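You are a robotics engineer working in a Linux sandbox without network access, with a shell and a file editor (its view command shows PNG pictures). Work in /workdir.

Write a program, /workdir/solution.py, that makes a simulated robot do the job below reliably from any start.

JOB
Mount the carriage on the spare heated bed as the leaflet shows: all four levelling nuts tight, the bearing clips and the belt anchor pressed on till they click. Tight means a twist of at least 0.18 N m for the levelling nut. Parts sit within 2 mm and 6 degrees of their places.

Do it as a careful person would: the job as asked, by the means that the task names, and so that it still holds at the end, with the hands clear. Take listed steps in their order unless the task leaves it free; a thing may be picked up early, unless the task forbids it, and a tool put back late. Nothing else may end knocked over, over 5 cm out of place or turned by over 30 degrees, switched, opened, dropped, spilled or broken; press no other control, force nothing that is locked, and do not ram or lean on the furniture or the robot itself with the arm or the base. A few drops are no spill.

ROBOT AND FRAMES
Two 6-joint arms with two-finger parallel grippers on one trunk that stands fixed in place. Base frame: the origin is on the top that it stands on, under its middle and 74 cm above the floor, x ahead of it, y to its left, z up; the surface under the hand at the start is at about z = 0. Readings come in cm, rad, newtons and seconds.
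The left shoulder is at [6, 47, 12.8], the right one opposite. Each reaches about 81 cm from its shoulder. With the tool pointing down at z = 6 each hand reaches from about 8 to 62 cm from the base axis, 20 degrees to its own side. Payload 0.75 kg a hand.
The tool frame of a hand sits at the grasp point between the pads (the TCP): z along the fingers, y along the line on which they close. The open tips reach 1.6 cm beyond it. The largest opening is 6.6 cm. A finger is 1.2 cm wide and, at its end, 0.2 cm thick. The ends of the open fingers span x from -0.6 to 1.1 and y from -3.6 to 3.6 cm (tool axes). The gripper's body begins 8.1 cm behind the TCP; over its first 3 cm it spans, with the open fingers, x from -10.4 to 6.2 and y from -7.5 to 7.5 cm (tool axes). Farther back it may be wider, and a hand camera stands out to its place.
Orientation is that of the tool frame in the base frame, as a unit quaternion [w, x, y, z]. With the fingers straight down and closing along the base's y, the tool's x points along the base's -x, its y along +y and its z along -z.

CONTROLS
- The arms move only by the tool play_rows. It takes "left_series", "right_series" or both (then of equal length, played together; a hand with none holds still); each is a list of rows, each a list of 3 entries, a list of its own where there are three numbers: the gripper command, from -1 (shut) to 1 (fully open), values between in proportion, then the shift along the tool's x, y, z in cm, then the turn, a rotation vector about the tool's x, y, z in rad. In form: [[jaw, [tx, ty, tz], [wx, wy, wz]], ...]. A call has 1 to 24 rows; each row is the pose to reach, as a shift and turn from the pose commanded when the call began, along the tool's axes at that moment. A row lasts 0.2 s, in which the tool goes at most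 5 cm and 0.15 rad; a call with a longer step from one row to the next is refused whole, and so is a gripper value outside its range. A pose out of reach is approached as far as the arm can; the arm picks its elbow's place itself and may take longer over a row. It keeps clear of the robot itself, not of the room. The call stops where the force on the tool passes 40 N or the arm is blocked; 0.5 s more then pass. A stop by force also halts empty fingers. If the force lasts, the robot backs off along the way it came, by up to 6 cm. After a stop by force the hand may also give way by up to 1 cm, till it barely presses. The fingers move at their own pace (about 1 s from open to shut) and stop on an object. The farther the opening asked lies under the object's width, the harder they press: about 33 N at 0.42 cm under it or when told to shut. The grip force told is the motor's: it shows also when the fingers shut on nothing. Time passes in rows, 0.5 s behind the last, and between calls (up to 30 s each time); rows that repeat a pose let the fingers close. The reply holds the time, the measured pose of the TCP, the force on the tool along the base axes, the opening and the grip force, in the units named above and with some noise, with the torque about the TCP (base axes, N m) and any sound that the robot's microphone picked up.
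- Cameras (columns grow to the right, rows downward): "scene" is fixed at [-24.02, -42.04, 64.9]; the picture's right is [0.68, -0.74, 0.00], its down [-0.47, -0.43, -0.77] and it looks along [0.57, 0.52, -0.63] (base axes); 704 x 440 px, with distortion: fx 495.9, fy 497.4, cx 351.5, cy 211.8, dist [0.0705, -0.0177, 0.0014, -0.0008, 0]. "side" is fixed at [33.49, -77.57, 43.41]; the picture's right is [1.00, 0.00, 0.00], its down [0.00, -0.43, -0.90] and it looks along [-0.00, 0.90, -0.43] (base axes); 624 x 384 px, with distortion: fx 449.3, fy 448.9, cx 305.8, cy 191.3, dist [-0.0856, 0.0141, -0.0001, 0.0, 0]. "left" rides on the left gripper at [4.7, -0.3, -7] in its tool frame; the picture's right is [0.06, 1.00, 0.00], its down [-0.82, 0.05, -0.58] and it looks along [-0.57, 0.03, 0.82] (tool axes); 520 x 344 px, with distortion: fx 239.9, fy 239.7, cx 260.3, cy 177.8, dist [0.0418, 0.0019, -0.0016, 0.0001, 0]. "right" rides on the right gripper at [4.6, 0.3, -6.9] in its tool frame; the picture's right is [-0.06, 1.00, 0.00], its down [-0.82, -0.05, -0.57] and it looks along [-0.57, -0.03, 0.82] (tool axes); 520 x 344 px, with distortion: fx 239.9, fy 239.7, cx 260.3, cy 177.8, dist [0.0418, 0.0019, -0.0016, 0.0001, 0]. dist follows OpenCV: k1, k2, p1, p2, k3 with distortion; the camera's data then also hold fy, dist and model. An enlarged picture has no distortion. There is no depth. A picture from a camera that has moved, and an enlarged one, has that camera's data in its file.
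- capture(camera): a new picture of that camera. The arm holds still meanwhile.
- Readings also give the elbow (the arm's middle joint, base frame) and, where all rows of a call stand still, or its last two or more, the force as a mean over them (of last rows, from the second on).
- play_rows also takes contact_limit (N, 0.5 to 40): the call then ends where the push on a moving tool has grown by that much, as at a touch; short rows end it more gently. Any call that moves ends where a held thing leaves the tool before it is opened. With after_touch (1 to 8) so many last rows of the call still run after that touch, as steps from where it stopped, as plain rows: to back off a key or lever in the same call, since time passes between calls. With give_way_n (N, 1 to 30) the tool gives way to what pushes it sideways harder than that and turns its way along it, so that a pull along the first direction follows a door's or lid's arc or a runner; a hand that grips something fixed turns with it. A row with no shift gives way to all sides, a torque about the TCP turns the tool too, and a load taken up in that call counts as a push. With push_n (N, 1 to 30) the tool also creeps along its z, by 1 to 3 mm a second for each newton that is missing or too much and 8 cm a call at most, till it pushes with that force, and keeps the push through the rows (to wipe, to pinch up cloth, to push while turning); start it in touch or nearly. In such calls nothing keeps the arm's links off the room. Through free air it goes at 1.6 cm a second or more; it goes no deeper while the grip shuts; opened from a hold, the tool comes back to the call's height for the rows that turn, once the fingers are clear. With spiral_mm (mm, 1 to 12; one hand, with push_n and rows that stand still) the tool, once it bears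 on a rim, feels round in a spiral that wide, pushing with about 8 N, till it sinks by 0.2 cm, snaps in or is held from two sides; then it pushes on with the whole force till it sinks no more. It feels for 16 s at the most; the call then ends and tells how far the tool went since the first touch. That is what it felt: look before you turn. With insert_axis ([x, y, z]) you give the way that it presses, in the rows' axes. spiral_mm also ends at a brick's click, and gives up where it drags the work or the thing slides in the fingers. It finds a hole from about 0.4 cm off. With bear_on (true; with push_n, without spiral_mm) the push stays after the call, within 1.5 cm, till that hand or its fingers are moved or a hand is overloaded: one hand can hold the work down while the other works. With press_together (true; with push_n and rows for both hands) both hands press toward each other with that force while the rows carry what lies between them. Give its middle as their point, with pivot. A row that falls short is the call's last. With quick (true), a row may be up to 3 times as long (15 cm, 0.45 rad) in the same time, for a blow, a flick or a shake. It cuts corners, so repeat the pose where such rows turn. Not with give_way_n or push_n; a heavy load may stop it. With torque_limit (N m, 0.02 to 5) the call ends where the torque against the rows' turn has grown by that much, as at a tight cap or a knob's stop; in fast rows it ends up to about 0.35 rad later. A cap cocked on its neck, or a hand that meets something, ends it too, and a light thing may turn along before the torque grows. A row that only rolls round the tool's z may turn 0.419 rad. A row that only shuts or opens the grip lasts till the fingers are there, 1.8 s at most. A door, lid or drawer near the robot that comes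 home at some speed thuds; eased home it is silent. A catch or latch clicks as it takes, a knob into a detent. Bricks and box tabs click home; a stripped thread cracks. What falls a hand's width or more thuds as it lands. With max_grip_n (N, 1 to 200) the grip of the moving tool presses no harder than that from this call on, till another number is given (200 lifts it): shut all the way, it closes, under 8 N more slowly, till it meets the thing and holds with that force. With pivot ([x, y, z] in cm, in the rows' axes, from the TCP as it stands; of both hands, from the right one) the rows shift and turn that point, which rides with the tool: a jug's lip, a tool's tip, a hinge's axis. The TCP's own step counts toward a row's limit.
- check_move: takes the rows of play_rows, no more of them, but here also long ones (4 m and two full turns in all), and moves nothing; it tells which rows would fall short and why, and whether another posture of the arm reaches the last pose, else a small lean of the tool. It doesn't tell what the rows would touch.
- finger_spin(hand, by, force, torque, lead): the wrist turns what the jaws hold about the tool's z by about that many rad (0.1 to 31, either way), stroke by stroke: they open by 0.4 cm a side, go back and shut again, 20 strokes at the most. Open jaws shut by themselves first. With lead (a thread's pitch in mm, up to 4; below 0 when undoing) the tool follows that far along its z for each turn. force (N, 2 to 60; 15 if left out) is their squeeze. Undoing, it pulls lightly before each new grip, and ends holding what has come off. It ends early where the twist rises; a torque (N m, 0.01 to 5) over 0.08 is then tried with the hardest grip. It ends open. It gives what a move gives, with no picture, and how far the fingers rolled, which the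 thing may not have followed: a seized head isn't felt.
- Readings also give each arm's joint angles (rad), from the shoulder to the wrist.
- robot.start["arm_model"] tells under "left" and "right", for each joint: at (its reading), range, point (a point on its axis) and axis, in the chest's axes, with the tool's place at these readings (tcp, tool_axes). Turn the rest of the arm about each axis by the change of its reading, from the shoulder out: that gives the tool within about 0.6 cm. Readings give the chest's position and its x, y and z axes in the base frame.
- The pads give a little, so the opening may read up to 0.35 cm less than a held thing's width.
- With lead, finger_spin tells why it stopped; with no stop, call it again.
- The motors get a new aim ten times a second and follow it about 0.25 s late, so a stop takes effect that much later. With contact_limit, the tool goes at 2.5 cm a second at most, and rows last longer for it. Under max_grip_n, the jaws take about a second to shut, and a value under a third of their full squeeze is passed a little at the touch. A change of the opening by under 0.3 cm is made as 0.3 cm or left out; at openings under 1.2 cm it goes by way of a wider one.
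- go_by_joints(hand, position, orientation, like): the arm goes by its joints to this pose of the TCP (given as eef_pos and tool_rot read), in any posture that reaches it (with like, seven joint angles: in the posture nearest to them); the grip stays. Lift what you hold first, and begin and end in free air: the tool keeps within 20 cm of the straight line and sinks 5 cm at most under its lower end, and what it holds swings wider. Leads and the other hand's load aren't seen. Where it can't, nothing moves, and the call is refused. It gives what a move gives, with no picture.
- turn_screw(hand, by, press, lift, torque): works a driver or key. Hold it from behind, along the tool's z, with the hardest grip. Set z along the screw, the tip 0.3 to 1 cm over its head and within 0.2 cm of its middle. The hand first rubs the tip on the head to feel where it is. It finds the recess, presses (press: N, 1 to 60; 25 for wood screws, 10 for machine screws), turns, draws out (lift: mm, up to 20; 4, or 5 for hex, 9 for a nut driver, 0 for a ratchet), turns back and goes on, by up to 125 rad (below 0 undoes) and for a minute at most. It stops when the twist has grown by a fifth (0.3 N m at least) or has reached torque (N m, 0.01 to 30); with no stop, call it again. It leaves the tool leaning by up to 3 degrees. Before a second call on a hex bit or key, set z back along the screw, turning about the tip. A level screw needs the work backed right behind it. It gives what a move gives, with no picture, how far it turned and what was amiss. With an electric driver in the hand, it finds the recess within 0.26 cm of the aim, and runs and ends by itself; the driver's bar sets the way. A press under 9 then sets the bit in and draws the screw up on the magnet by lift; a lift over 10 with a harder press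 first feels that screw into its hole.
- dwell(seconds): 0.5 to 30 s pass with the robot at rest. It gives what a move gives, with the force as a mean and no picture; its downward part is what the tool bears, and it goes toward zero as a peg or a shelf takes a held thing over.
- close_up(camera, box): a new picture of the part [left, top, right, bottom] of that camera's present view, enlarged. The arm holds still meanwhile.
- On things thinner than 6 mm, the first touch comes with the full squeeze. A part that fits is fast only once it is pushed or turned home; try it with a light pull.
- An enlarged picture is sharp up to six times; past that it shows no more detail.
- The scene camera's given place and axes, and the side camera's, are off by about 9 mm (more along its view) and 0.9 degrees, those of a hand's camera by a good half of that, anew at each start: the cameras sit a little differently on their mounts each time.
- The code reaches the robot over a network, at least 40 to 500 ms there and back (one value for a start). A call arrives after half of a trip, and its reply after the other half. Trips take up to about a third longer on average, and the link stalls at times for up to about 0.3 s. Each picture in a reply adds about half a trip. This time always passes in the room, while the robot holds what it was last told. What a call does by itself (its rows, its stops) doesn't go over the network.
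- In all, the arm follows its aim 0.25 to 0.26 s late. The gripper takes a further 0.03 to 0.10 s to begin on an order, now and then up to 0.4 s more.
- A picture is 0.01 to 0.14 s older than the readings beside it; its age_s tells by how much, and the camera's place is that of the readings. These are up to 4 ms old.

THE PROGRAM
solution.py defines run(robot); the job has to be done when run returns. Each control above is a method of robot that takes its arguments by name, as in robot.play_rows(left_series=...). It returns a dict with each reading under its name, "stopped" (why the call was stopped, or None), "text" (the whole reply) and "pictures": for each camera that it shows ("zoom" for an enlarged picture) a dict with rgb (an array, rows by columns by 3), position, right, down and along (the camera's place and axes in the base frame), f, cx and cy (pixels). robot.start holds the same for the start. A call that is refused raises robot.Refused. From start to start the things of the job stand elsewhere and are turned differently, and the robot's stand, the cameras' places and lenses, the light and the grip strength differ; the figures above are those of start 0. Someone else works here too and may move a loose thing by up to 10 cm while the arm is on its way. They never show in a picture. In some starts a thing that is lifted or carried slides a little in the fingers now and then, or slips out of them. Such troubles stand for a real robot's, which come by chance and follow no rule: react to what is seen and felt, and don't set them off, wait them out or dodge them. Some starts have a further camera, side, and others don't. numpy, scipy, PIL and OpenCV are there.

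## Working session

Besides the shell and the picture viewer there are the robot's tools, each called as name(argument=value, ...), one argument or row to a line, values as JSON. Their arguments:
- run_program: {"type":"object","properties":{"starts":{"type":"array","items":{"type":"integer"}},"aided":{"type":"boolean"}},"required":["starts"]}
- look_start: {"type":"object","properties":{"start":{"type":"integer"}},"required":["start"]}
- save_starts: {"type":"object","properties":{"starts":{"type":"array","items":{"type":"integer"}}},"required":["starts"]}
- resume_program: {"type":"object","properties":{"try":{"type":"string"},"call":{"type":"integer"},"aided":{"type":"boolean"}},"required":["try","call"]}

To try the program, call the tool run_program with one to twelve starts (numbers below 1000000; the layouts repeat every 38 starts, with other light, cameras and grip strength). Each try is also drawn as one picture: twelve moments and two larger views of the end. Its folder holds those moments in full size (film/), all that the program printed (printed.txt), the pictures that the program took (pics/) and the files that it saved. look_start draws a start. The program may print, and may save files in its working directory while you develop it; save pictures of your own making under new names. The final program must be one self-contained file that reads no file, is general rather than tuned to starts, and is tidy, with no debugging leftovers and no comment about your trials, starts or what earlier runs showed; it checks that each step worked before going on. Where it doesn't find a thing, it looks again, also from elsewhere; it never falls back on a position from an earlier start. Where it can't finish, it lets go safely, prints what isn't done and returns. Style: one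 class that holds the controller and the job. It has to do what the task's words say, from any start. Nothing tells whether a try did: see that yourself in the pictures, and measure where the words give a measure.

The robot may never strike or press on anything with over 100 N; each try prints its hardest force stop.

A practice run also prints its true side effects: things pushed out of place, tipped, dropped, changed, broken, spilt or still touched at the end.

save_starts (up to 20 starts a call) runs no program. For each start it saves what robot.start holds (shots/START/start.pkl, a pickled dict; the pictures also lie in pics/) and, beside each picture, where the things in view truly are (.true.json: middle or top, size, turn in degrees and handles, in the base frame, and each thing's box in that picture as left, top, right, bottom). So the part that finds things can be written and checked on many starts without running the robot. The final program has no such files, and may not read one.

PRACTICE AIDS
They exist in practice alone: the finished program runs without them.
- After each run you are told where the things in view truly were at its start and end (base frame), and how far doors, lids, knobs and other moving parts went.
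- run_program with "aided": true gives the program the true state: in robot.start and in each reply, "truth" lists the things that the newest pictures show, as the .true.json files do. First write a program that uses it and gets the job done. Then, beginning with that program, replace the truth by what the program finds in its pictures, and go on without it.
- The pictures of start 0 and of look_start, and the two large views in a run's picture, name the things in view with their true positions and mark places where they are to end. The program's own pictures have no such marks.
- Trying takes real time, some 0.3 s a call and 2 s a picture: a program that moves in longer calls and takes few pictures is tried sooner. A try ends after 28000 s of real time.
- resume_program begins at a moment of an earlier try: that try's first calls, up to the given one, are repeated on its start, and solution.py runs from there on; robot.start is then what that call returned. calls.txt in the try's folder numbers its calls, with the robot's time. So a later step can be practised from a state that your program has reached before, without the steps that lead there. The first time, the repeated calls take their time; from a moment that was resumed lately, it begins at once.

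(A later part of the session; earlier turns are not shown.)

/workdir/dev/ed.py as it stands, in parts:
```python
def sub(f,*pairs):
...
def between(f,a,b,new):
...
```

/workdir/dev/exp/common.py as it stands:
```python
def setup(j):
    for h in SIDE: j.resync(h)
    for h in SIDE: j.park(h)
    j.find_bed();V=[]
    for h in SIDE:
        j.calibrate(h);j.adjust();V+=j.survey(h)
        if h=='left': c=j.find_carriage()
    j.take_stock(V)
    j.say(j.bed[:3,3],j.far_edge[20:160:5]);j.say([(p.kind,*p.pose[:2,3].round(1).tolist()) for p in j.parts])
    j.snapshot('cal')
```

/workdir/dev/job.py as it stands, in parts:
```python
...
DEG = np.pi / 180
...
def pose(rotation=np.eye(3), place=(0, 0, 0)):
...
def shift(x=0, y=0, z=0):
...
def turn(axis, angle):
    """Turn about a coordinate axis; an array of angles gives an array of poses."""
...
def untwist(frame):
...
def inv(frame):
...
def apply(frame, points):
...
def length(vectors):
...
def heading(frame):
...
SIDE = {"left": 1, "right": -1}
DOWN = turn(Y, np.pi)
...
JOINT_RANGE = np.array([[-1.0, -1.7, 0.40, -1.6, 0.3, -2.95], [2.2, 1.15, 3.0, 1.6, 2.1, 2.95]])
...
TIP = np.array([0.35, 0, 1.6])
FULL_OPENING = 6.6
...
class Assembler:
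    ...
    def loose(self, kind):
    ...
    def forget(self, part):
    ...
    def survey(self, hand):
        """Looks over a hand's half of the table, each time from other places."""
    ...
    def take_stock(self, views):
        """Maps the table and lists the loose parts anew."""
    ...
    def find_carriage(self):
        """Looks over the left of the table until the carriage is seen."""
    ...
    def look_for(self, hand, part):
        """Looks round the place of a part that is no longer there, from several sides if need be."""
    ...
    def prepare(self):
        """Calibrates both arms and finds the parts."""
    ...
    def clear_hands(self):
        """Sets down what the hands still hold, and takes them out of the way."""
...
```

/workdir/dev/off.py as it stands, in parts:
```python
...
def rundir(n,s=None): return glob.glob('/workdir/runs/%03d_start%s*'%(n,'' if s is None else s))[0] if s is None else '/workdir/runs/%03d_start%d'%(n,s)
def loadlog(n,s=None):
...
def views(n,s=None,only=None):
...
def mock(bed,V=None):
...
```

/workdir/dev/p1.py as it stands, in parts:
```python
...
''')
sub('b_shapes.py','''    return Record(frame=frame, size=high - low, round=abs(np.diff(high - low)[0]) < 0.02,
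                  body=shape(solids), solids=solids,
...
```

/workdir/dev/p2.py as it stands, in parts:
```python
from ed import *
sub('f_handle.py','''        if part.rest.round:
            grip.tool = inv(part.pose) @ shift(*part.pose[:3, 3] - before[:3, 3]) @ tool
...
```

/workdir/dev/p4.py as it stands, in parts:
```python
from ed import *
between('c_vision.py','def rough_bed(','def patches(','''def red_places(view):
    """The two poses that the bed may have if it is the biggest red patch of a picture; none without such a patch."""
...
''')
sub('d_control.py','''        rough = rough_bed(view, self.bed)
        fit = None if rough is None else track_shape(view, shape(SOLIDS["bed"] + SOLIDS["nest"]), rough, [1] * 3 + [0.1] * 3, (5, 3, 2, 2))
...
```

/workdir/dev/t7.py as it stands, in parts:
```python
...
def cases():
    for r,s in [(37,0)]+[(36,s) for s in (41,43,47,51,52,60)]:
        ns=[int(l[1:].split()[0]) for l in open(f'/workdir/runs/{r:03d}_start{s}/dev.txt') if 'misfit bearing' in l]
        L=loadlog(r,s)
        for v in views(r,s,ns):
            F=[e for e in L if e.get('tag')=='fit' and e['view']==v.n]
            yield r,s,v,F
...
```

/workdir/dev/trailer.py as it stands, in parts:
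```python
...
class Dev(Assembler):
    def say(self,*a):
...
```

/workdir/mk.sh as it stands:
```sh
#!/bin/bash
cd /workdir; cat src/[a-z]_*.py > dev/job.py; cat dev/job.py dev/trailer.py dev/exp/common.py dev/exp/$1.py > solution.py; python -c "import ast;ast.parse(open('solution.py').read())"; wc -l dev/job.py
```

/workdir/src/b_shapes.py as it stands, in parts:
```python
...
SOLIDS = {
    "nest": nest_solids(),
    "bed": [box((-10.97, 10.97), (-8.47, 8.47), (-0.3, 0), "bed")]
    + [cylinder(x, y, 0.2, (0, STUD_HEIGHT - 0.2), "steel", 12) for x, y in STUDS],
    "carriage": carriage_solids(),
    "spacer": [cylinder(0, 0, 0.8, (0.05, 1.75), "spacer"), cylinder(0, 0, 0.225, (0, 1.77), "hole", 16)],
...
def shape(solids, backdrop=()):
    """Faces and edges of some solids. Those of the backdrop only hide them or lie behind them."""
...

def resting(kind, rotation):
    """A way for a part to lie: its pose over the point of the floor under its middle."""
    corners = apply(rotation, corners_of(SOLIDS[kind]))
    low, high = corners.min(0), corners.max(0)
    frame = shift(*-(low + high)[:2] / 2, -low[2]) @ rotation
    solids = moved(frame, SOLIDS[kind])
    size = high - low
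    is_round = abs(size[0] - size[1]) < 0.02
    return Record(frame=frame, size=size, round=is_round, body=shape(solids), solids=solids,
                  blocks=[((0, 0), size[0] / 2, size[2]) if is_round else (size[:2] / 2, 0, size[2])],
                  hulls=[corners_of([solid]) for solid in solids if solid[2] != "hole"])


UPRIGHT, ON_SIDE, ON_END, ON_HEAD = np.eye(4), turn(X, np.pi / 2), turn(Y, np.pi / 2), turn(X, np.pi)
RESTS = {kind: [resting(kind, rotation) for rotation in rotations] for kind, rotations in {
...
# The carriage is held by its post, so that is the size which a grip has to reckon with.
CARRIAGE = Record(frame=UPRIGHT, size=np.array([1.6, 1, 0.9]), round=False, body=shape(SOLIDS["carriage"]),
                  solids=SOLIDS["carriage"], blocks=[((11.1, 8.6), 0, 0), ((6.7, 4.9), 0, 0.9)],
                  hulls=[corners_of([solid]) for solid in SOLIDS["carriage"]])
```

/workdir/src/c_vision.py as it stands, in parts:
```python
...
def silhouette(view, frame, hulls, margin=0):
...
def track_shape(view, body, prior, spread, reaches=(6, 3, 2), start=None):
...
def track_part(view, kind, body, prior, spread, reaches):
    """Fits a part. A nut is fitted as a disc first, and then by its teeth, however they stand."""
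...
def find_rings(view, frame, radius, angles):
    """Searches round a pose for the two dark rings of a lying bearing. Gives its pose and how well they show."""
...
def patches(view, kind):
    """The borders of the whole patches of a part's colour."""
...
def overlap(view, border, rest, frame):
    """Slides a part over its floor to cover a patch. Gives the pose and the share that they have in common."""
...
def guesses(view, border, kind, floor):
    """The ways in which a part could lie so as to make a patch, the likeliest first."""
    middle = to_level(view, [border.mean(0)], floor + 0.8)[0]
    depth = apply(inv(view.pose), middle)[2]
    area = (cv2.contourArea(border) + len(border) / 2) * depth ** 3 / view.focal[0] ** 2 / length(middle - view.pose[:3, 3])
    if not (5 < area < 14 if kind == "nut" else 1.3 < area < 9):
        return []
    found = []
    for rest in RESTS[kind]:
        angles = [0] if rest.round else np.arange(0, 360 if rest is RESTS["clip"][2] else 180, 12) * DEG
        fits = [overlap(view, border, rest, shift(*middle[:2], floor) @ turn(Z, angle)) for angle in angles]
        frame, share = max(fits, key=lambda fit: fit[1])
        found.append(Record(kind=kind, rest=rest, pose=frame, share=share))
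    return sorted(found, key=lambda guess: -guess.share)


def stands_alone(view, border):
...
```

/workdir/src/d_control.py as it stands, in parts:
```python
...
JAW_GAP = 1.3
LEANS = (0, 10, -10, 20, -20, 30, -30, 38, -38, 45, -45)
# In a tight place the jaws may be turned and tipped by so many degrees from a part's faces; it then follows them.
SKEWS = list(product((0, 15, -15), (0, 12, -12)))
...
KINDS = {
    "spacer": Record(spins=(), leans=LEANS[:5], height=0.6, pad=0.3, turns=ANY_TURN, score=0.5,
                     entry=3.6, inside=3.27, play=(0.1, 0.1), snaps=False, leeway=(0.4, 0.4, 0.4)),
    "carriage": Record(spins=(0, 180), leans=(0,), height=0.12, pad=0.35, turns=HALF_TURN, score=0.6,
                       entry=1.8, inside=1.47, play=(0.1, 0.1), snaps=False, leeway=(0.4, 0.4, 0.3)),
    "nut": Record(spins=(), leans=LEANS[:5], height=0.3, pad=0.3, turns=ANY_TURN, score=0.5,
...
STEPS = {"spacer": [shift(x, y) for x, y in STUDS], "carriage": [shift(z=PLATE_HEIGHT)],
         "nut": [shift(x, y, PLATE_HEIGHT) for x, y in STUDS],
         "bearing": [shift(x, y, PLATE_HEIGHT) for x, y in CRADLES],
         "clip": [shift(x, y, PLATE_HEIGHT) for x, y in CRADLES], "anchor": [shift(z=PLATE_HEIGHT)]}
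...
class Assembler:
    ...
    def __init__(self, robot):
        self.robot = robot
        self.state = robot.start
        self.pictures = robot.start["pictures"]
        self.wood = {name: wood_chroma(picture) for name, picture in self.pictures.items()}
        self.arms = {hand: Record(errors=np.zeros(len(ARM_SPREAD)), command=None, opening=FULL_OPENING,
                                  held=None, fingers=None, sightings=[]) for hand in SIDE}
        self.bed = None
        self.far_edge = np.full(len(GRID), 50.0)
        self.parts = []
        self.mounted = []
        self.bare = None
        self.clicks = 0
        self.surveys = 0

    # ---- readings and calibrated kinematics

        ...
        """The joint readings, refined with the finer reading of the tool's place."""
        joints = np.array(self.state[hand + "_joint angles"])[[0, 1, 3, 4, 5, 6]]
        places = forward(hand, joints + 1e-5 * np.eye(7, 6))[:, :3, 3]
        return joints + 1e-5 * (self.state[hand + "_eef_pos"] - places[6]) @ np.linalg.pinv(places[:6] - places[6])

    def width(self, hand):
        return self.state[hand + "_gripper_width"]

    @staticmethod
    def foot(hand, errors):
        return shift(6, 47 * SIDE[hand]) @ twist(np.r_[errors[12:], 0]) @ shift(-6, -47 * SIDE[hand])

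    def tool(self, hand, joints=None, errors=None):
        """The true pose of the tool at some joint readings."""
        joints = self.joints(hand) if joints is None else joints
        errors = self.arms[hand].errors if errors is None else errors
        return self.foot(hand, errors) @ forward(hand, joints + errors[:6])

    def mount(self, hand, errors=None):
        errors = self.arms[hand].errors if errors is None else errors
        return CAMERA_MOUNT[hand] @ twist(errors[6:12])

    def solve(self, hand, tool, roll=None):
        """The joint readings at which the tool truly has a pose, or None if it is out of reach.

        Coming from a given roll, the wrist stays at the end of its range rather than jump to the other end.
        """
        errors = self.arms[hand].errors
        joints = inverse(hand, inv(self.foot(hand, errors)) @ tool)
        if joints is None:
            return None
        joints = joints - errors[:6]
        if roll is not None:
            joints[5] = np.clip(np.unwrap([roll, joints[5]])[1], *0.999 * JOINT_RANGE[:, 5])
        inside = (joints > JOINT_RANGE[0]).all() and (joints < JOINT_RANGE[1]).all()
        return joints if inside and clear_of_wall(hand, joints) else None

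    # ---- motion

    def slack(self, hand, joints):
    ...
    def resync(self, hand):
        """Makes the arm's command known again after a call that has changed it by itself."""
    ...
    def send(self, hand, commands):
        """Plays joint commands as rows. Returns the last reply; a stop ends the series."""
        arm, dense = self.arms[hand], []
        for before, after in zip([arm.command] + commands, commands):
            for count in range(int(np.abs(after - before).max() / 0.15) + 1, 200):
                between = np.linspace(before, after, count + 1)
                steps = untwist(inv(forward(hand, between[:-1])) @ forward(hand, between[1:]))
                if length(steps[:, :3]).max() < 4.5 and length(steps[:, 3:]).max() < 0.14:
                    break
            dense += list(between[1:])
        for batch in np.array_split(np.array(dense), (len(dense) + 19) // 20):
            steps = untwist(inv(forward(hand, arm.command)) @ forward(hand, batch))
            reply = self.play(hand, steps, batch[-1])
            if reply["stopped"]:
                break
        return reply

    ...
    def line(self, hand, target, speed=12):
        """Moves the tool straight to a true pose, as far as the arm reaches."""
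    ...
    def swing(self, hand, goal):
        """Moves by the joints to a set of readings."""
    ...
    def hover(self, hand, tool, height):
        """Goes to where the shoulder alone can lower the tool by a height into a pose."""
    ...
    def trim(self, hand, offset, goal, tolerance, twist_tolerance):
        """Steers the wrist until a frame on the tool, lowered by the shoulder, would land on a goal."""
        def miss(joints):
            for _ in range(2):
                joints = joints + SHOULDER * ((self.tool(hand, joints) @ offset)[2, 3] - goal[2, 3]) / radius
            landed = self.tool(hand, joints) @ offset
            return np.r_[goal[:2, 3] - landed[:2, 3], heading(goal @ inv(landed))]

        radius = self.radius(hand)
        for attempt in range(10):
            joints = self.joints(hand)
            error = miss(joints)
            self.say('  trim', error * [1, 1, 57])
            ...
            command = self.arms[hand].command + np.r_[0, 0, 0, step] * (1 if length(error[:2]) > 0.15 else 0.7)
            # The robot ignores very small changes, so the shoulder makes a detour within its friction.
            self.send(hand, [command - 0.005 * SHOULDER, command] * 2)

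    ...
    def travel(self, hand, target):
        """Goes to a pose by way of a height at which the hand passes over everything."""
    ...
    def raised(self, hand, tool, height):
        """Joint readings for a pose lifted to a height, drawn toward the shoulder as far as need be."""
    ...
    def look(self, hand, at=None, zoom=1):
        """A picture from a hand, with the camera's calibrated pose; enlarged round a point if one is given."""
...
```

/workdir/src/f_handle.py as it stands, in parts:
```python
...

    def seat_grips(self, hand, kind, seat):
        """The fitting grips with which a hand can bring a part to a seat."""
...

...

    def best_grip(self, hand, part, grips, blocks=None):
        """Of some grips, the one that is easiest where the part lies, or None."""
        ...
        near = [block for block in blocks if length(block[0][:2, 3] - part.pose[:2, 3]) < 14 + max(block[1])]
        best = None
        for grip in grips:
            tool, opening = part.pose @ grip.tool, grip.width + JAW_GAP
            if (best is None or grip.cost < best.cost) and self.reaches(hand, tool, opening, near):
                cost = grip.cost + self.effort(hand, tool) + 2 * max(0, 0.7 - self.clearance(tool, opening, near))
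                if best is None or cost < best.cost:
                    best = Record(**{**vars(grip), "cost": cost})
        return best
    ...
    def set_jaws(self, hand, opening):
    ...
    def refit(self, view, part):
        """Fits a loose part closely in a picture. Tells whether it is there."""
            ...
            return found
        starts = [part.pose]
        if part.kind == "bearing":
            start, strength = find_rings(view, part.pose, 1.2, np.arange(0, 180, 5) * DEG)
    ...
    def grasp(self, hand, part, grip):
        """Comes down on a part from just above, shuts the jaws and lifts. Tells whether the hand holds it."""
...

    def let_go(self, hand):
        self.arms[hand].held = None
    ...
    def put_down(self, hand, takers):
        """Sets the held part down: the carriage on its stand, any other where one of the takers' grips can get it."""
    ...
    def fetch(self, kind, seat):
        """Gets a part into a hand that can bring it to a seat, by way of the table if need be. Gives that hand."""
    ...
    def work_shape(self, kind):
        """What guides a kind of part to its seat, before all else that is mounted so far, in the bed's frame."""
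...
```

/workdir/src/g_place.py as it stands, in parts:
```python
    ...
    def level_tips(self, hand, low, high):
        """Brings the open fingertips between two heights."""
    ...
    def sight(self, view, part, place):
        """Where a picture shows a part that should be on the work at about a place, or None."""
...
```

```bash
cd /workdir; rm -rf src_040; cp -r src src_040; cat dev/ed.py; cd dev; cat > e1.py <<'E'
from ed import *
sub('b_shapes.py','''def resting(kind, rotation):
    """A way for a part to lie: its pose over the point of the floor under its middle."""
''','''def resting(kind, rotation, righted=None):
    """A way for a part to lie: its pose over the point of the floor under its middle.

    A part that has tipped over has a rest to which a quarter turn rights it, and a side that then comes on top.
    """
''','''    return Record(frame=frame, size=size, round=is_round, body=shape(solids), solids=solids,
''','''    top = righted and (rotation @ inv(righted.frame))[:3, 2]
    return Record(frame=frame, size=size, round=is_round, body=shape(solids), solids=solids, righted=righted,
                  side=righted and round(np.arctan2(top[1], top[0]) / DEG) % 360,
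''')
between('b_shapes.py','UPRIGHT, ON_SIDE, ON_END','TOOTH = ','''def rests(kind):
    """All ways for a part to lie, the upright one first."""
    upright = resting(kind, np.eye(4))
    on_side = resting(kind, turn(X, np.pi / 2), upright)
    ways = [upright, on_side, resting(kind, turn(Y, np.pi / 2), upright), resting(kind, turn(X, np.pi), on_side)]
    return ways[:{"nut": 1, "spacer": 2, "bearing": 2}.get(kind)]


RESTS = {kind: rests(kind) for kind in ("spacer", "nut", "bearing", "clip", "anchor")}
''')
sub('b_shapes.py','''CARRIAGE = Record(frame=UPRIGHT, size=np.array([1.6, 1, 0.9]), round=False, body=shape(SOLIDS["carriage"]),
''','''CARRIAGE = Record(size=np.array([1.6, 1, 0.9]), round=False, righted=None, body=shape(SOLIDS["carriage"]),
''')
sub('c_vision.py','''    for rest in RESTS[kind]:
        angles = [0] if rest.round else np.arange(0, 360 if rest is RESTS["clip"][2] else 180, 12) * DEG
        fits = [overlap(view, border, rest, shift(*middle[:2], floor) @ turn(Z, angle)) for angle in angles]
        frame, share = max(fits, key=lambda fit: fit[1])
        found.append(Record(kind=kind, rest=rest, pose=frame, share=share))
''','''    for rest in RESTS[kind]:
        lopsided = kind in ("clip", "anchor") and rest.righted is RESTS[kind][0]
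        for first in (0, 180)[:1 + lopsided]:
            angles = [0] if rest.round else np.arange(first, first + 180, 12) * DEG
            fits = [overlap(view, border, rest, shift(*middle[:2], floor) @ turn(Z, angle)) for angle in angles]
            frame, share = max(fits, key=lambda fit: fit[1])
            found.append(Record(kind=kind, rest=rest, pose=frame, share=share))
''')
sub('d_control.py','''        if reply["stopped"]:
            self.resync(hand)
''','''        if reply["stopped"] or "out of reach" in reply["text"]:
            self.resync(hand)
''','''            # The robot ignores very small''','''            command[3:] = np.clip(command, *JOINT_RANGE)[3:]
            # The robot ignores very small''','''        self.surveys = 0
''','''        self.surveys = 0
        self.failures = []
''')
between('f_handle.py','''    @staticmethod
    def grips(''','    def seat_grips','''    @staticmethod
    def grips(name, rest, direct):
        """Ways to hold a part, each with the tool's pose in the part's frame.

        A direct grip is for fitting the part, or for righting it if it has tipped over. Any other just moves it.
        """
        kind, skews, grips = KINDS[name], SKEWS[:1], []
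        spins, leans, height = range(0, 360, 15) if rest.round else kind.spins, kind.leans, kind.height
        if not direct:
            spins = spins if rest.round else (rest.side, rest.side + 180) if rest.righted else (0, 90, 180, 270)
            skews = SKEWS[:1] if name == "nut" else SKEWS[:3] if rest.round else SKEWS
            leans, height = LEANS, max(0.3, rest.size[2] - 1.15)
        elif rest.righted:
            spins, leans, height = (rest.side,), (RIGHTING_LEAN,), rest.size[2] / 2 - 0.5
        for (turned, tipped), lean, spin in product(skews, leans, spins):
            tips = shift(z=height + 0.5 * abs(np.sin(lean * DEG)) + abs(tipped) / 60) @ turn(Z, spin * DEG)
            skew = tips @ turn(Z, turned * DEG) @ turn(X, tipped * DEG) @ inv(tips)
            grips.append(Record(tool=skew @ tips @ turn(Y, lean * DEG) @ DOWN @ shift(-kind.pad, 0, -TIP[2]), skew=skew,
                                width=rest.size[0 if spin % 180 == 90 else 1], style=(lean, 0 if rest.round else spin),
                                deeper=0.15 if direct else height,
                                cost=abs(lean) / 10 + (spin not in kind.spins) * (not rest.round) + abs(turned) / 4 + abs(tipped) / 4))
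        return grips

''')
sub('d_control.py','''# In a tight place''','''# A part that has tipped over is taken at this lean, and set down leaning the other way.
RIGHTING_LEAN = 38
# In a tight place''')
sub('f_handle.py','''        best = None
        for grip in grips:
''','''        best, failed = None, [(failure.hand, failure.style) for failure in self.failures_at(part)]
        for grip in grips:
''','''                if best is None or cost < best.cost:
''','''                cost += 2 * len(failed) + 3 * failed.count((hand, grip.style))
                if best is None or cost < best.cost:
''','''    def best_grip(self''','''    def failures_at(self, part):
        return [failure for failure in self.failures if length(failure.place - part.pose[:2, 3]) < 2.5]

    def best_grip(self''')
between('f_handle.py','''        starts = [part.pose]
''','    def let_go','''        starts = [guess for border in patches(view, part.kind) for guess in guesses(view, border, part.kind, part.pose[2, 3])
                  if length(guess.pose[:2, 3] - part.pose[:2, 3]) < 2] + [Record(rest=part.rest, pose=part.pose)]
        if part.kind == "bearing":
            start, strength = find_rings(view, part.pose, 1.2, np.arange(-90, 90, 5) * DEG)
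            starts = [other for other in starts if other.rest.righted]
            starts += [Record(rest=RESTS["bearing"][0], pose=start)] * int(strength > 0.15)
        fits = [(track_part(view, part.kind, start.rest.body, start.pose, (0.5, 0.5, 0.07, 0.004, 0.004, 0.3), (10, 6, 3, 2)), start.rest)
                for start in starts]
        fits = [(fit, rest) for fit, rest in fits if fit.score > KINDS[part.kind].score + 0.1 * bool(rest.righted) and fit.count >= 20]
        if not fits:
            return False
        fit, rest = max(fits, key=lambda found: found[0].count * found[0].score * (0.8 if found[1].righted else 1))
        angle = 0 if rest.round else heading(fit.pose)
        if not rest.round and not rest.righted and np.cos(angle - heading(part.pose)) < 0:
            angle += np.pi
        part.rest, part.pose = rest, shift(*fit.pose[:3, 3]) @ turn(Z, angle)
        return True

    def pick(self, hand, part, grips):
        """Takes a loose part with one of some grips, looking at it twice on the way. Tells whether the hand holds it."""
        arm, rest, grip = self.arms[hand], part.rest, self.best_grip(hand, part, grips)
        failure = Record(place=part.pose[:2, 3], hand=hand, style=grip.style)
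        arm.opening = min(FULL_OPENING, grip.width + JAW_GAP)
        self.travel(hand, shift(z=4) @ part.pose @ grip.tool)
        for close in (False, True):
            if not self.refit(self.look(hand, part.pose[:3, 3], 1 if rest is CARRIAGE else 2.5), part):
                self.look_for(hand, part)
                break
            grip = part.rest is rest and self.best_grip(hand, part, [grips[grip.index]] if close else grips)
            if not grip:
                self.say('no grip', part.kind, part.rest is rest, part.pose[:3, 3], part.rest.size)
                break
            tool, failure.style = part.pose @ grip.tool, grip.style
            if close and self.grasp(hand, part, grip):
                self.failures = []
                return True
            if not close:
                arm.opening = min(FULL_OPENING, grip.width + JAW_GAP)
                if length(untwist(inv(self.tool(hand)) @ tool)[3:]) > 0.5:
                    self.swing(hand, self.raised(hand, shift(z=4) @ tool, 0))
                self.line(hand, shift(z=rest.size[2] + 0.7 - apply(grip.tool, TIP)[2]) @ tool)
        self.failures.append(failure)
        return False

''')
E
echo
```

```text
def sub(f,*pairs):
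    f='/workdir/src/'+f if '/' not in f else f
    s=open(f).read()
    for a,b in zip(pairs[::2],pairs[1::2]):
        assert a in s,(f,a[:70]);s=s.replace(a,b)
    open(f,'w').write(s)
def between(f,a,b,new):
    f='/workdir/src/'+f if '/' not in f else f
    s=open(f).read();i=s.index(a);j=len(s) if b is None else s.index(b,i+1)
    open(f,'w').write(s[:i]+new+s[j:])
```

```bash
cd /workdir/dev; python - <<'E'
s=open('e1.py').read()
i=s.index("    def pick(self, hand, part, grips):")
s=s[:i]+'''    def pick(self, hand, part, grips):
        """Takes a loose part with one of some grips, looking at it twice on the way. Tells whether the hand holds it."""
        def find_again():
            if self.refit(self.look(hand, part.pose[:3, 3], 1 if rest is CARRIAGE else 2.5), part):
                self.say('found', part.kind, part.pose[:3, 3], part.rest.size) if part.rest.righted or rest.righted else 0
                return part.rest is rest
            self.look_for(hand, part)
            return False

        arm, rest, grip = self.arms[hand], part.rest, self.best_grip(hand, part, grips)
        arm.opening = min(FULL_OPENING, grip.width + JAW_GAP)
        self.travel(hand, shift(z=4) @ part.pose @ grip.tool)
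        grip = find_again() and self.best_grip(hand, part, grips)
        if not grip:
            return False
        tool = part.pose @ grip.tool
        arm.opening = min(FULL_OPENING, grip.width + JAW_GAP)
        if length(untwist(inv(self.tool(hand)) @ tool)[3:]) > 0.5:
            self.swing(hand, self.raised(hand, shift(z=4) @ tool, 0))
        self.line(hand, shift(z=rest.size[2] - grip.height + 0.7) @ tool)
        return find_again() and self.reaches(hand, part.pose @ grip.tool, arm.opening) and self.grasp(hand, part, grip)

    def grasp(self, hand, part, grip):
        """Comes down on a part from just above, shuts the jaws and lifts. Tells whether the hand holds it."""
        tips = part.pose @ grip.tool @ shift(*TIP)
        self.hover(hand, part.pose @ grip.tool, 0.8)
        self.trim(hand, shift(*TIP), tips, 0.12, 0.03)
        self.level_tips(hand, tips[2, 3] - grip.deeper, tips[2, 3] + 0.22)
        astray = apply(self.tool(hand), TIP) - tips[:3, 3]
        if length(astray[:2]) > 0.55 or not -grip.deeper - 0.15 < astray[2] < 0.37:
            self.say('ASTRAY', astray)
            self.line(hand, shift(z=4) @ self.tool(hand), speed=8)
            return False
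        offset = inv(self.tool(hand)) @ part.pose @ grip.skew
        for opening in (grip.width - 0.15, 0):
            self.set_jaws(hand, opening)
        if abs(self.width(hand) - grip.width) > 0.45:
            self.say('missed', self.width(hand), grip.width)
            self.let_go(hand)
            return False
        self.forget(part)
        self.arms[hand].held = Record(kind=part.kind, rest=part.rest, width=self.width(hand), grip=grip, origin=part.pose,
                                      offset=shift(y=-offset[1, 3]) @ offset)
        self.say('picked', part.kind, part.pose[:3, 3], offset[:3, 3], self.width(hand), hand, grip.style, untwist(grip.skew)[3:] * 57, astray)
        self.line(hand, shift(z=3) @ self.tool(hand), speed=6)
        return True

\'\'\')
between('f_handle.py','    def fetch(','    # ---- guiding',\'\'\'    def fetch(self, kind, seat):
        """Gets a part into a hand that can bring it to a seat, by way of the table if need be. Gives that hand."""
        def direct(hand, rest):
            return self.grips(kind, rest, True) if rest.righted else fitting[hand]

        def moving(hand, rest):
            return [] if rest is CARRIAGE else self.grips(kind, rest, False)

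        def easiest(grips_of, failures):
            options = [(self.best_grip(hand, part, grips_of(hand, part.rest)), hand, part, grips_of)
                       for hand, part in product(SIDE, self.loose(kind)) if len(self.failures_at(part)) <= failures]
            return min((option for option in options if option[0]), key=lambda option: option[0].cost + (option[1] == "left"), default=None)

        fitting = {hand: self.seat_grips(hand, kind, seat) for hand in SIDE}
        for _ in range(18):
            option = easiest(direct, 0) or easiest(moving, 2) or easiest(direct, 3)
            if option is None:
                self.say('SEARCH', kind)
                self.failures = []
                if kind == "carriage":
                    self.find_carriage()
                else:
                    self.take_stock([view for hand in SIDE for view in self.survey(hand)])
                continue
            grip, hand, part, grips_of = option
            attempt = Record(place=part.pose[:2, 3], hand=hand, style=grip.style)
            if not self.pick(hand, part, grips_of(hand, part.rest)):
                self.failures.append(attempt)
                continue
            self.failures, held = [], self.arms[hand].held
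            if grips_of is direct:
                if not held.rest.righted:
                    return hand
                held.offset, held.rest = held.offset @ held.rest.frame @ inv(held.rest.righted.frame), held.rest.righted
            self.put_down(hand, {taker: direct(taker, held.rest) for taker in SIDE})
        raise RuntimeError(f"no {kind} could be picked up")

\'\'\')
between('g_place.py','        fit = track_part(view, part.kind, body, place',"        self.say('sight'",\'\'\'        fit = max((track_part(view, part.kind, body, place, (0.3, 0.3, 0.15, *turns), reaches)
                   for reaches in ((4, 3, 2), (14, 8, 4, 2))), key=lambda fit: fit.count)
\'\'\')
between('g_place.py','            view = self.look(hand, seat[:3, 3], zoom)',"                self.say('misfit'",\'\'\'            view = self.look(hand, seat[:3, 3], zoom)
            around = Record(**{**vars(view), "free": view.free & ~silhouette(view, seat, part.rest.hulls, 8)})
            work = track_shape(around, self.work_shape(part.kind), self.bed, (0.3, 0.3, 0.15, 0.01, 0.01, 0.01), (10, 6, 3, 2))
            place = (work.pose if work.score > 0.5 else self.bed) @ part.pose
            seen = self.sight(view, part, place)
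            if seen is not None:
                error = untwist(inv(place) @ seen)
\'\'\')
'''
s=s.replace("deeper=0.15 if direct else height,","height=height, deeper=0.15 if direct else height - 0.1,")
open('e1.py','w').write(s)
E
python e1.py; cd ..; ./mk.sh full; cd dev; cat > rf.py <<'E'
# offline: refit on all logged pre-grasp pictures
from off import *
import re,time,job
def cases(n,s):
    L=loadlog(n,s);out=[]
    looks=[e['n'] for e in L if e.get('tag')=='look']
    for l in open(rundir(n,s)+'/dev.txt'):
        m=re.match(r'\[(\d+) \S+ picked (\w+) \[(.*?)\]',l)
        if m and m[2]!='carriage':
            c=[k for k in looks if k<int(m[1])][-2:]
            p=np.array(m[3].split(),float)
            if p[2]<1: out+=[(k,m[2],p) for k in c]
    return L,out
j=mock(np.eye(4));j.failures=[]
_tp=job.track_part;LOG=[]
def tp(v,kind,body,*a):
    f=_tp(v,kind,body,*a);LOG.append(([r.body is body for r in RESTS[kind]].index(True),f.score,f.count));return f
job.track_part=tp
import collections;M=collections.defaultdict(list)
for s in map(int,sys.argv[2:]):
    L,C=cases(int(sys.argv[1]),s);V={v.n:v for v in views(int(sys.argv[1]),s,[c[0] for c in C])}
    for k,kind,p in C:
        if kind=='nut': continue
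        f=[e for e in L if e.get('tag')=='fit' and e['view']==k];f=max(f,key=lambda e:e['count'])
        part=Record(kind=kind,rest=RESTS[kind][0],pose=shift(p[0]+.2,p[1]-.2,0)@turn(Z,heading(f['pose'])+.1));LOG.clear();t=time.time()
        ok=j.refit(V[k],part)
        up=max([a*b for r,a,b in LOG if r==0],default=0);o=max([(a*b,a,r) for r,a,b in LOG if r],default=(0,0,0))
        M[kind].append((o[0]/max(up,1),o[1],time.time()-t))
        if not ok or part.rest.righted or o[0]>0.8*up: print(s,k,kind,ok,bool(part.rest.righted),[(r,round(a,2),int(b)) for r,a,b in LOG])
for k,v in M.items(): print(k,len(v),np.percentile(v,[50,90,100],axis=0).T)
E
(python rf.py 40 80 89 98 105 112 82 > /tmp/a.txt 2>&1 &  python rf.py 40 83 84 86 88 94 111 > /tmp/b.txt 2>&1; wait); cat /tmp/a.txt /tmp/b.txt
```

```text
1772 dev/job.py
80 1398 anchor True False [(3, np.float64(0.89), 141), (2, np.float64(0.64), 103), (2, np.float64(0.7), 138), (0, np.float64(0.84), 178), (1, np.float64(0.26), 49), (1, np.float64(0.28), 53), (0, np.float64(0.4), 86)]
80 1400 anchor True False [(3, np.float64(0.86), 163), (0, np.float64(0.74), 187), (2, np.float64(0.65), 149), (2, np.float64(0.6), 112), (1, np.float64(0.3), 65), (1, np.float64(0.28), 62), (0, np.float64(0.21), 54)]
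89 1738 anchor True False [(0, np.float64(0.8), 199), (3, np.float64(0.86), 161), (2, np.float64(0.54), 102), (2, np.float64(0.63), 142), (1, np.float64(0.24), 53), (1, np.float64(0.2), 42), (0, np.float64(0.45), 113)]
98 1699 anchor True False [(3, np.float64(0.72), 163), (0, np.float64(0.64), 179), (1, np.float64(0.39), 94), (1, np.float64(0.25), 66), (2, np.float64(0.33), 74), (2, np.float64(0.39), 90), (0, np.float64(0.14), 39)]
112 1399 anchor True False [(0, np.float64(0.84), 139), (3, np.float64(0.8), 131), (1, np.float64(0.47), 80), (1, np.float64(0.33), 61), (2, np.float64(0.34), 56), (2, np.float64(0.38), 62), (0, np.float64(0.28), 46)]
112 1401 anchor True False [(0, np.float64(0.93), 181), (3, np.float64(0.88), 163), (1, np.float64(0.33), 63), (1, np.float64(0.32), 71), (2, np.float64(0.32), 64), (2, np.float64(0.19), 38), (0, np.float64(0.36), 71)]
112 1428 anchor True False [(0, np.float64(0.87), 144), (3, np.float64(0.86), 136), (1, np.float64(0.45), 74), (1, np.float64(0.32), 59), (2, np.float64(0.49), 82), (2, np.float64(0.43), 72), (0, np.float64(0.87), 144)]
112 1430 anchor True False [(0, np.float64(0.8), 160), (3, np.float64(0.78), 149), (1, np.float64(0.54), 103), (1, np.float64(0.36), 79), (2, np.float64(0.3), 60), (2, np.float64(0.24), 48), (0, np.float64(0.28), 67)]
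82 1353 anchor True False [(0, np.float64(0.83), 156), (3, np.float64(0.89), 133), (1, np.float64(0.49), 80), (1, np.float64(0.29), 53), (2, np.float64(0.31), 51), (2, np.float64(0.24), 40), (0, np.float64(0.31), 59)]
82 1355 anchor True False [(0, np.float64(0.76), 169), (3, np.float64(0.82), 146), (1, np.float64(0.38), 69), (1, np.float64(0.38), 79), (2, np.float64(0.28), 52), (2, np.float64(0.25), 46), (0, np.float64(0.27), 60)]
82 1382 anchor True False [(0, np.float64(0.79), 135), (3, np.float64(0.79), 130), (1, np.float64(0.43), 72), (1, np.float64(0.42), 82), (2, np.float64(0.4), 69), (2, np.float64(0.44), 75), (0, np.float64(0.8), 136)]
82 1384 anchor True False [(0, np.float64(0.68), 163), (3, np.float64(0.73), 144), (1, np.float64(0.34), 70), (1, np.float64(0.31), 70), (2, np.float64(0.34), 69), (2, np.float64(0.32), 66), (0, np.float64(0.68), 164)]
spacer 52 [[0.06 0.14 0.19]
 [0.24 0.35 0.4 ]
 [0.14 0.18 0.22]]
bearing 76 [[0.03 0.08 0.21]
 [0.19 0.33 0.51]
 [0.16 0.22 0.33]]
clip 68 [[0.15 0.32 0.76]
 [0.33 0.45 0.68]
 [0.28 0.45 1.1 ]]
anchor 18 [[0.88 0.97 1.03]
 [0.85 0.92 0.93]
 [0.29 0.35 0.42]]
83 1519 anchor True False [(3, np.float64(0.87), 154), (0, np.float64(0.78), 196), (2, np.float64(0.48), 104), (2, np.float64(0.49), 89), (1, np.float64(0.57), 116), (1, np.float64(0.51), 103), (0, np.float64(0.77), 196)]
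83 1548 anchor True False [(3, np.float64(0.91), 150), (0, np.float64(0.87), 177), (2, np.float64(0.59), 107), (2, np.float64(0.63), 107), (1, np.float64(0.29), 49), (1, np.float64(0.28), 47), (0, np.float64(0.87), 177)]
83 1550 anchor True False [(3, np.float64(0.89), 154), (0, np.float64(0.77), 174), (2, np.float64(0.52), 113), (2, np.float64(0.52), 93), (1, np.float64(0.22), 43), (1, np.float64(0.24), 47), (0, np.float64(0.76), 171)]
84 1376 anchor True False [(2, np.float64(0.5), 92), (0, np.float64(0.9), 175), (2, np.float64(0.61), 91), (3, np.float64(0.93), 138), (1, np.float64(0.26), 45), (1, np.float64(0.43), 74), (0, np.float64(0.11), 21)]
84 1378 anchor True False [(0, np.float64(0.84), 194), (2, np.float64(0.46), 84), (3, np.float64(0.95), 169), (2, np.float64(0.43), 96), (1, np.float64(0.28), 57), (1, np.float64(0.23), 47), (0, np.float64(0.07), 13)]
84 1403 anchor True False [(0, np.float64(0.87), 167), (3, np.float64(0.92), 134), (2, np.float64(0.7), 126), (2, np.float64(0.7), 101), (1, np.float64(0.29), 48), (1, np.float64(0.21), 31), (0, np.float64(0.87), 167)]
84 1405 anchor True False [(3, np.float64(0.85), 146), (2, np.float64(0.6), 125), (2, np.float64(0.57), 97), (0, np.float64(0.77), 172), (1, np.float64(0.28), 55), (1, np.float64(0.22), 42), (0, np.float64(0.78), 173)]
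86 1368 anchor True False [(3, np.float64(0.83), 136), (0, np.float64(0.87), 150), (1, np.float64(0.32), 62), (1, np.float64(0.4), 66), (2, np.float64(0.36), 62), (2, np.float64(0.3), 53), (0, np.float64(0.12), 26)]
86 1370 anchor True False [(0, np.float64(0.8), 190), (3, np.float64(0.82), 159), (1, np.float64(0.33), 66), (1, np.float64(0.31), 70), (2, np.float64(0.22), 44), (2, np.float64(0.16), 32), (0, np.float64(0.13), 32)]
86 1396 anchor True False [(0, np.float64(0.88), 156), (3, np.float64(0.88), 147), (1, np.float64(0.44), 73), (1, np.float64(0.4), 74), (2, np.float64(0.49), 88), (2, np.float64(0.5), 90), (0, np.float64(0.41), 74)]
86 1398 anchor True False [(0, np.float64(0.85), 181), (3, np.float64(0.83), 171), (1, np.float64(0.36), 75), (1, np.float64(0.46), 111), (2, np.float64(0.37), 80), (2, np.float64(0.29), 64), (0, np.float64(0.22), 59)]
88 1384 anchor True False [(0, np.float64(0.73), 143), (3, np.float64(0.74), 118), (1, np.float64(0.49), 82), (1, np.float64(0.36), 66), (2, np.float64(0.35), 48), (2, np.float64(0.22), 37), (0, np.float64(0.72), 142)]
88 1386 anchor True False [(3, np.float64(0.84), 158), (0, np.float64(0.78), 180), (1, np.float64(0.48), 94), (1, np.float64(0.38), 82), (2, np.float64(0.28), 50), (2, np.float64(0.2), 40), (0, np.float64(0.14), 30)]
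111 1412 anchor True False [(0, np.float64(0.84), 164), (3, np.float64(0.93), 138), (2, np.float64(0.62), 113), (2, np.float64(0.64), 95), (1, np.float64(0.29), 49), (1, np.float64(0.19), 33), (0, np.float64(0.28), 54)]
111 1414 anchor True False [(3, np.float64(0.91), 156), (0, np.float64(0.84), 189), (2, np.float64(0.5), 89), (2, np.float64(0.57), 122), (1, np.float64(0.22), 43), (1, np.float64(0.22), 43), (0, np.float64(0.36), 82)]
spacer 60 [[0.05 0.11 0.26]
 [0.22 0.32 0.5 ]
 [0.14 0.17 0.27]]
bearing 66 [[0.02 0.06 0.22]
 [0.15 0.28 0.45]
 [0.16 0.21 0.25]]
clip 66 [[0.13 0.28 0.6 ]
 [0.31 0.41 0.61]
 [0.27 0.43 0.5 ]]
anchor 18 [[0.89 0.96 1.02]
 [0.88 0.93 0.95]
 [0.28 0.51 0.67]]
```

```bash
cd /workdir; cat > dev/exp/e6.py <<'E'
def tip(j,part,target):
    kind=part.kind;top=(part.rest.frame@inv(target.frame))[:3,2]
    pseudo=Record(**{**vars(part.rest),'righted':target,'side':round(np.arctan2(top[1],top[0])/DEG)%360})
    grips=j.grips(kind,pseudo,True);rest=part.rest
    for _ in range(4):
        hand=next((h for h in ('right','left') if j.best_grip(h,part,grips)),None)
        if hand and j.pick(hand,part,grips):
            held=j.arms[hand].held;held.offset,held.rest=held.offset@held.rest.frame@inv(target.frame),target
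            j.put_down(hand,{});return hand,j.parts[-1]
        if not any(p is part for p in j.parts) or part.rest is not rest: j.say('tip lost');return None,None
        m=j.grips(kind,part.rest,False);hand=next((h for h in ('right','left') if j.best_grip(h,part,m)),None)
        if hand and j.pick(hand,part,m): j.put_down(hand,{h:grips for h in SIDE});part=j.parts[-1]
    return None,None
def experiment(j):
    j.prepare()
    odd=j.robot.start['left_eef_pos'][0]==33.01
    todo=[('spacer',[1]),('clip',[1]),('anchor',[2]),('anchor',[1,3])] if odd else [('bearing',[1]),('clip',[2]),('clip',[1,3]),('anchor',[1])]
    for kind,chain in todo:
        j.say('=====',kind,chain)
        part=min(j.loose(kind),key=lambda p:length(p.pose[:2,3]-(22,-5)))
        for r in chain:
            hand,part=tip(j,part,RESTS[kind][r])
            if part is None: break
            j.say('tipped',r,part.pose[:3,3],heading(part.pose)/DEG)
        if part is None: continue
        others=[p for p in j.loose(kind) if p is not part]
        j.look_for(hand,part)
        hidden=[p for p in j.loose(kind) if length(p.pose[:2,3]-part.pose[:2,3])>4]
        for p in hidden: p.kind='x'+kind
        j.say('noticed',[p.pose[:3,3] for p in j.loose(kind)])
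        try:
            hand=j.fetch(kind,STEPS[kind][0]);j.say('fetched',hand);j.look(hand);j.put_down(hand,{});j.look(hand)
        except RuntimeError as e: j.say(e)
        for p in hidden: p.kind=kind
    j.clear_hands()
E
./mk.sh e6
```

```text
1772 dev/job.py
```

run_program(
  starts=[0,1],
)

```text
start 0: the program ran to its end; ended at 1318 s after 681 calls; force stops 0; side effects: none; picture: runs/041_start0/film.png
truly, at the start (base frame, cm): bed carriage middle [35.9, 36.7, 1.9], turned 180.0 degrees; silicone spacer middle [19.2, -1.1, 0.9], turned 89.0 degrees; linear bearing middle [22.8, -21.1, 0.7], turned 86.0 degrees; silicone spacer middle [45.9, -17.6, 0.9], turned 175.0 degrees; linear bearing middle [41.6, -12.2, 0.7], turned 26.0 degrees; silicone spacer middle [8.8, -14.0, 0.9], turned -115.0 degrees; linear bearing middle [48.3, 18.5, 0.7], turned -29.0 degrees; silicone spacer middle [23.2, -14.0, 0.9], turned -141.0 degrees; linear bearing middle [55.9, -11.7, 0.7], turned 67.0 degrees; levelling nut middle [48.4, 0.2, 0.5], turned -101.0 degrees; levelling nut middle [21.1, -31.1, 0.5], turned 8.0 degrees; levelling nut middle [54.4, -17.6, 0.5], turned 127.0 degrees; levelling nut middle [46.4, -23.8, 0.5], turned -53.0 degrees; bearing clip middle [17.3, 3.2, 1.0], turned -65.0 degrees; bearing clip middle [22.3, -7.3, 1.0], turned -76.0 degrees; bearing clip middle [19.1, -16.5, 1.0], turned -76.0 degrees
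truly, at the end (base frame, cm): bed carriage middle [35.9, 36.7, 1.9], turned 180.0 degrees; silicone spacer middle [14.5, -2.3, 0.9], turned 33.0 degrees; linear bearing middle [22.8, -21.1, 0.7], turned 86.0 degrees; silicone spacer middle [45.9, -17.6, 0.9], turned 175.0 degrees; linear bearing middle [41.6, -12.2, 0.7], turned 26.0 degrees; silicone spacer middle [8.8, -14.0, 0.9], turned -115.0 degrees; linear bearing middle [48.3, 18.5, 0.7], turned -29.0 degrees; silicone spacer middle [23.2, -14.0, 0.9], turned -141.0 degrees; linear bearing middle [55.9, -11.7, 0.7], turned 67.0 degrees; levelling nut middle [48.4, 0.2, 0.5], turned -101.0 degrees; levelling nut middle [21.1, -31.1, 0.5], turned 8.0 degrees; levelling nut middle [54.4, -17.6, 0.5], turned 127.0 degrees; levelling nut middle [46.4, -23.8, 0.5], turned -53.0 degrees; bearing clip middle [17.3, 3.2, 1.0], turned -65.0 degrees; bearing clip middle [18.3, -5.8, 1.0], turned 0.0 degrees; bearing clip middle [19.1, -16.5, 1.0], turned -76.0 degrees
press None stops None

start 1: the program ran to its end; ended at 1594 s after 907 calls; force stops 0; side effects: none; picture: runs/041_start1/film.png
truly, at the start (base frame, cm): bed carriage middle [41.1, 37.9, 1.3], turned 92.0 degrees; silicone spacer middle [42.6, -1.7, 0.9], turned 0.0 degrees; linear bearing middle [37.9, -8.1, 0.7], turned -169.0 degrees; silicone spacer middle [39.9, -15.3, 0.9], turned -25.0 degrees; linear bearing middle [16.4, 11.4, 0.7], turned 78.0 degrees; silicone spacer middle [28.8, -2.1, 0.9], turned 156.0 degrees; linear bearing middle [6.7, -15.5, 0.7], turned -92.0 degrees; silicone spacer middle [33.6, -28.5, 0.9], turned -42.0 degrees; linear bearing middle [39.2, -20.4, 0.7], turned 164.0 degrees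; levelling nut middle [8.2, -10.9, 0.5], turned 112.0 degrees; levelling nut middle [10.2, 11.6, 0.5], turned -96.0 degrees; levelling nut middle [22.1, -5.2, 0.5], turned 151.0 degrees; levelling nut middle [42.6, -7.4, 0.5], turned -177.0 degrees; bearing clip middle [52.6, -19.4, 1.0], turned -154.0 degrees; bearing clip middle [46.4, -0.8, 1.0], turned -75.0 degrees; bearing clip middle [27.2, -27.4, 1.0], turned 28.0 degrees
truly, at the end (base frame, cm): bed carriage middle [41.1, 37.9, 1.3], turned 92.0 degrees; silicone spacer middle [42.6, -1.7, 0.9], turned 0.0 degrees; linear bearing middle [15.6, -3.8, 1.2], turned -89.0 degrees; silicone spacer middle [39.9, -15.3, 0.9], turned -25.0 degrees; linear bearing middle [16.3, 11.2, 0.8], turned 78.0 degrees; silicone spacer middle [28.8, -2.1, 0.9], turned 156.0 degrees; linear bearing middle [13.7, 2.9, 0.8], turned -89.0 degrees; silicone spacer middle [33.6, -28.5, 0.9], turned -42.0 degrees; linear bearing middle [39.2, -20.4, 0.7], turned 164.0 degrees; levelling nut middle [8.2, -10.9, 0.5], turned 112.0 degrees; levelling nut middle [10.2, 11.6, 0.5], turned -96.0 degrees; levelling nut middle [22.1, -5.2, 0.5], turned 151.0 degrees; levelling nut middle [42.6, -7.4, 0.5], turned -177.0 degrees; bearing clip middle [52.6, -19.4, 1.0], turned -154.0 degrees; bearing clip middle [46.4, -0.8, 1.0], turned -75.0 degrees; bearing clip middle [27.2, -27.4, 1.0], turned 28.0 degrees
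press None stops None
```

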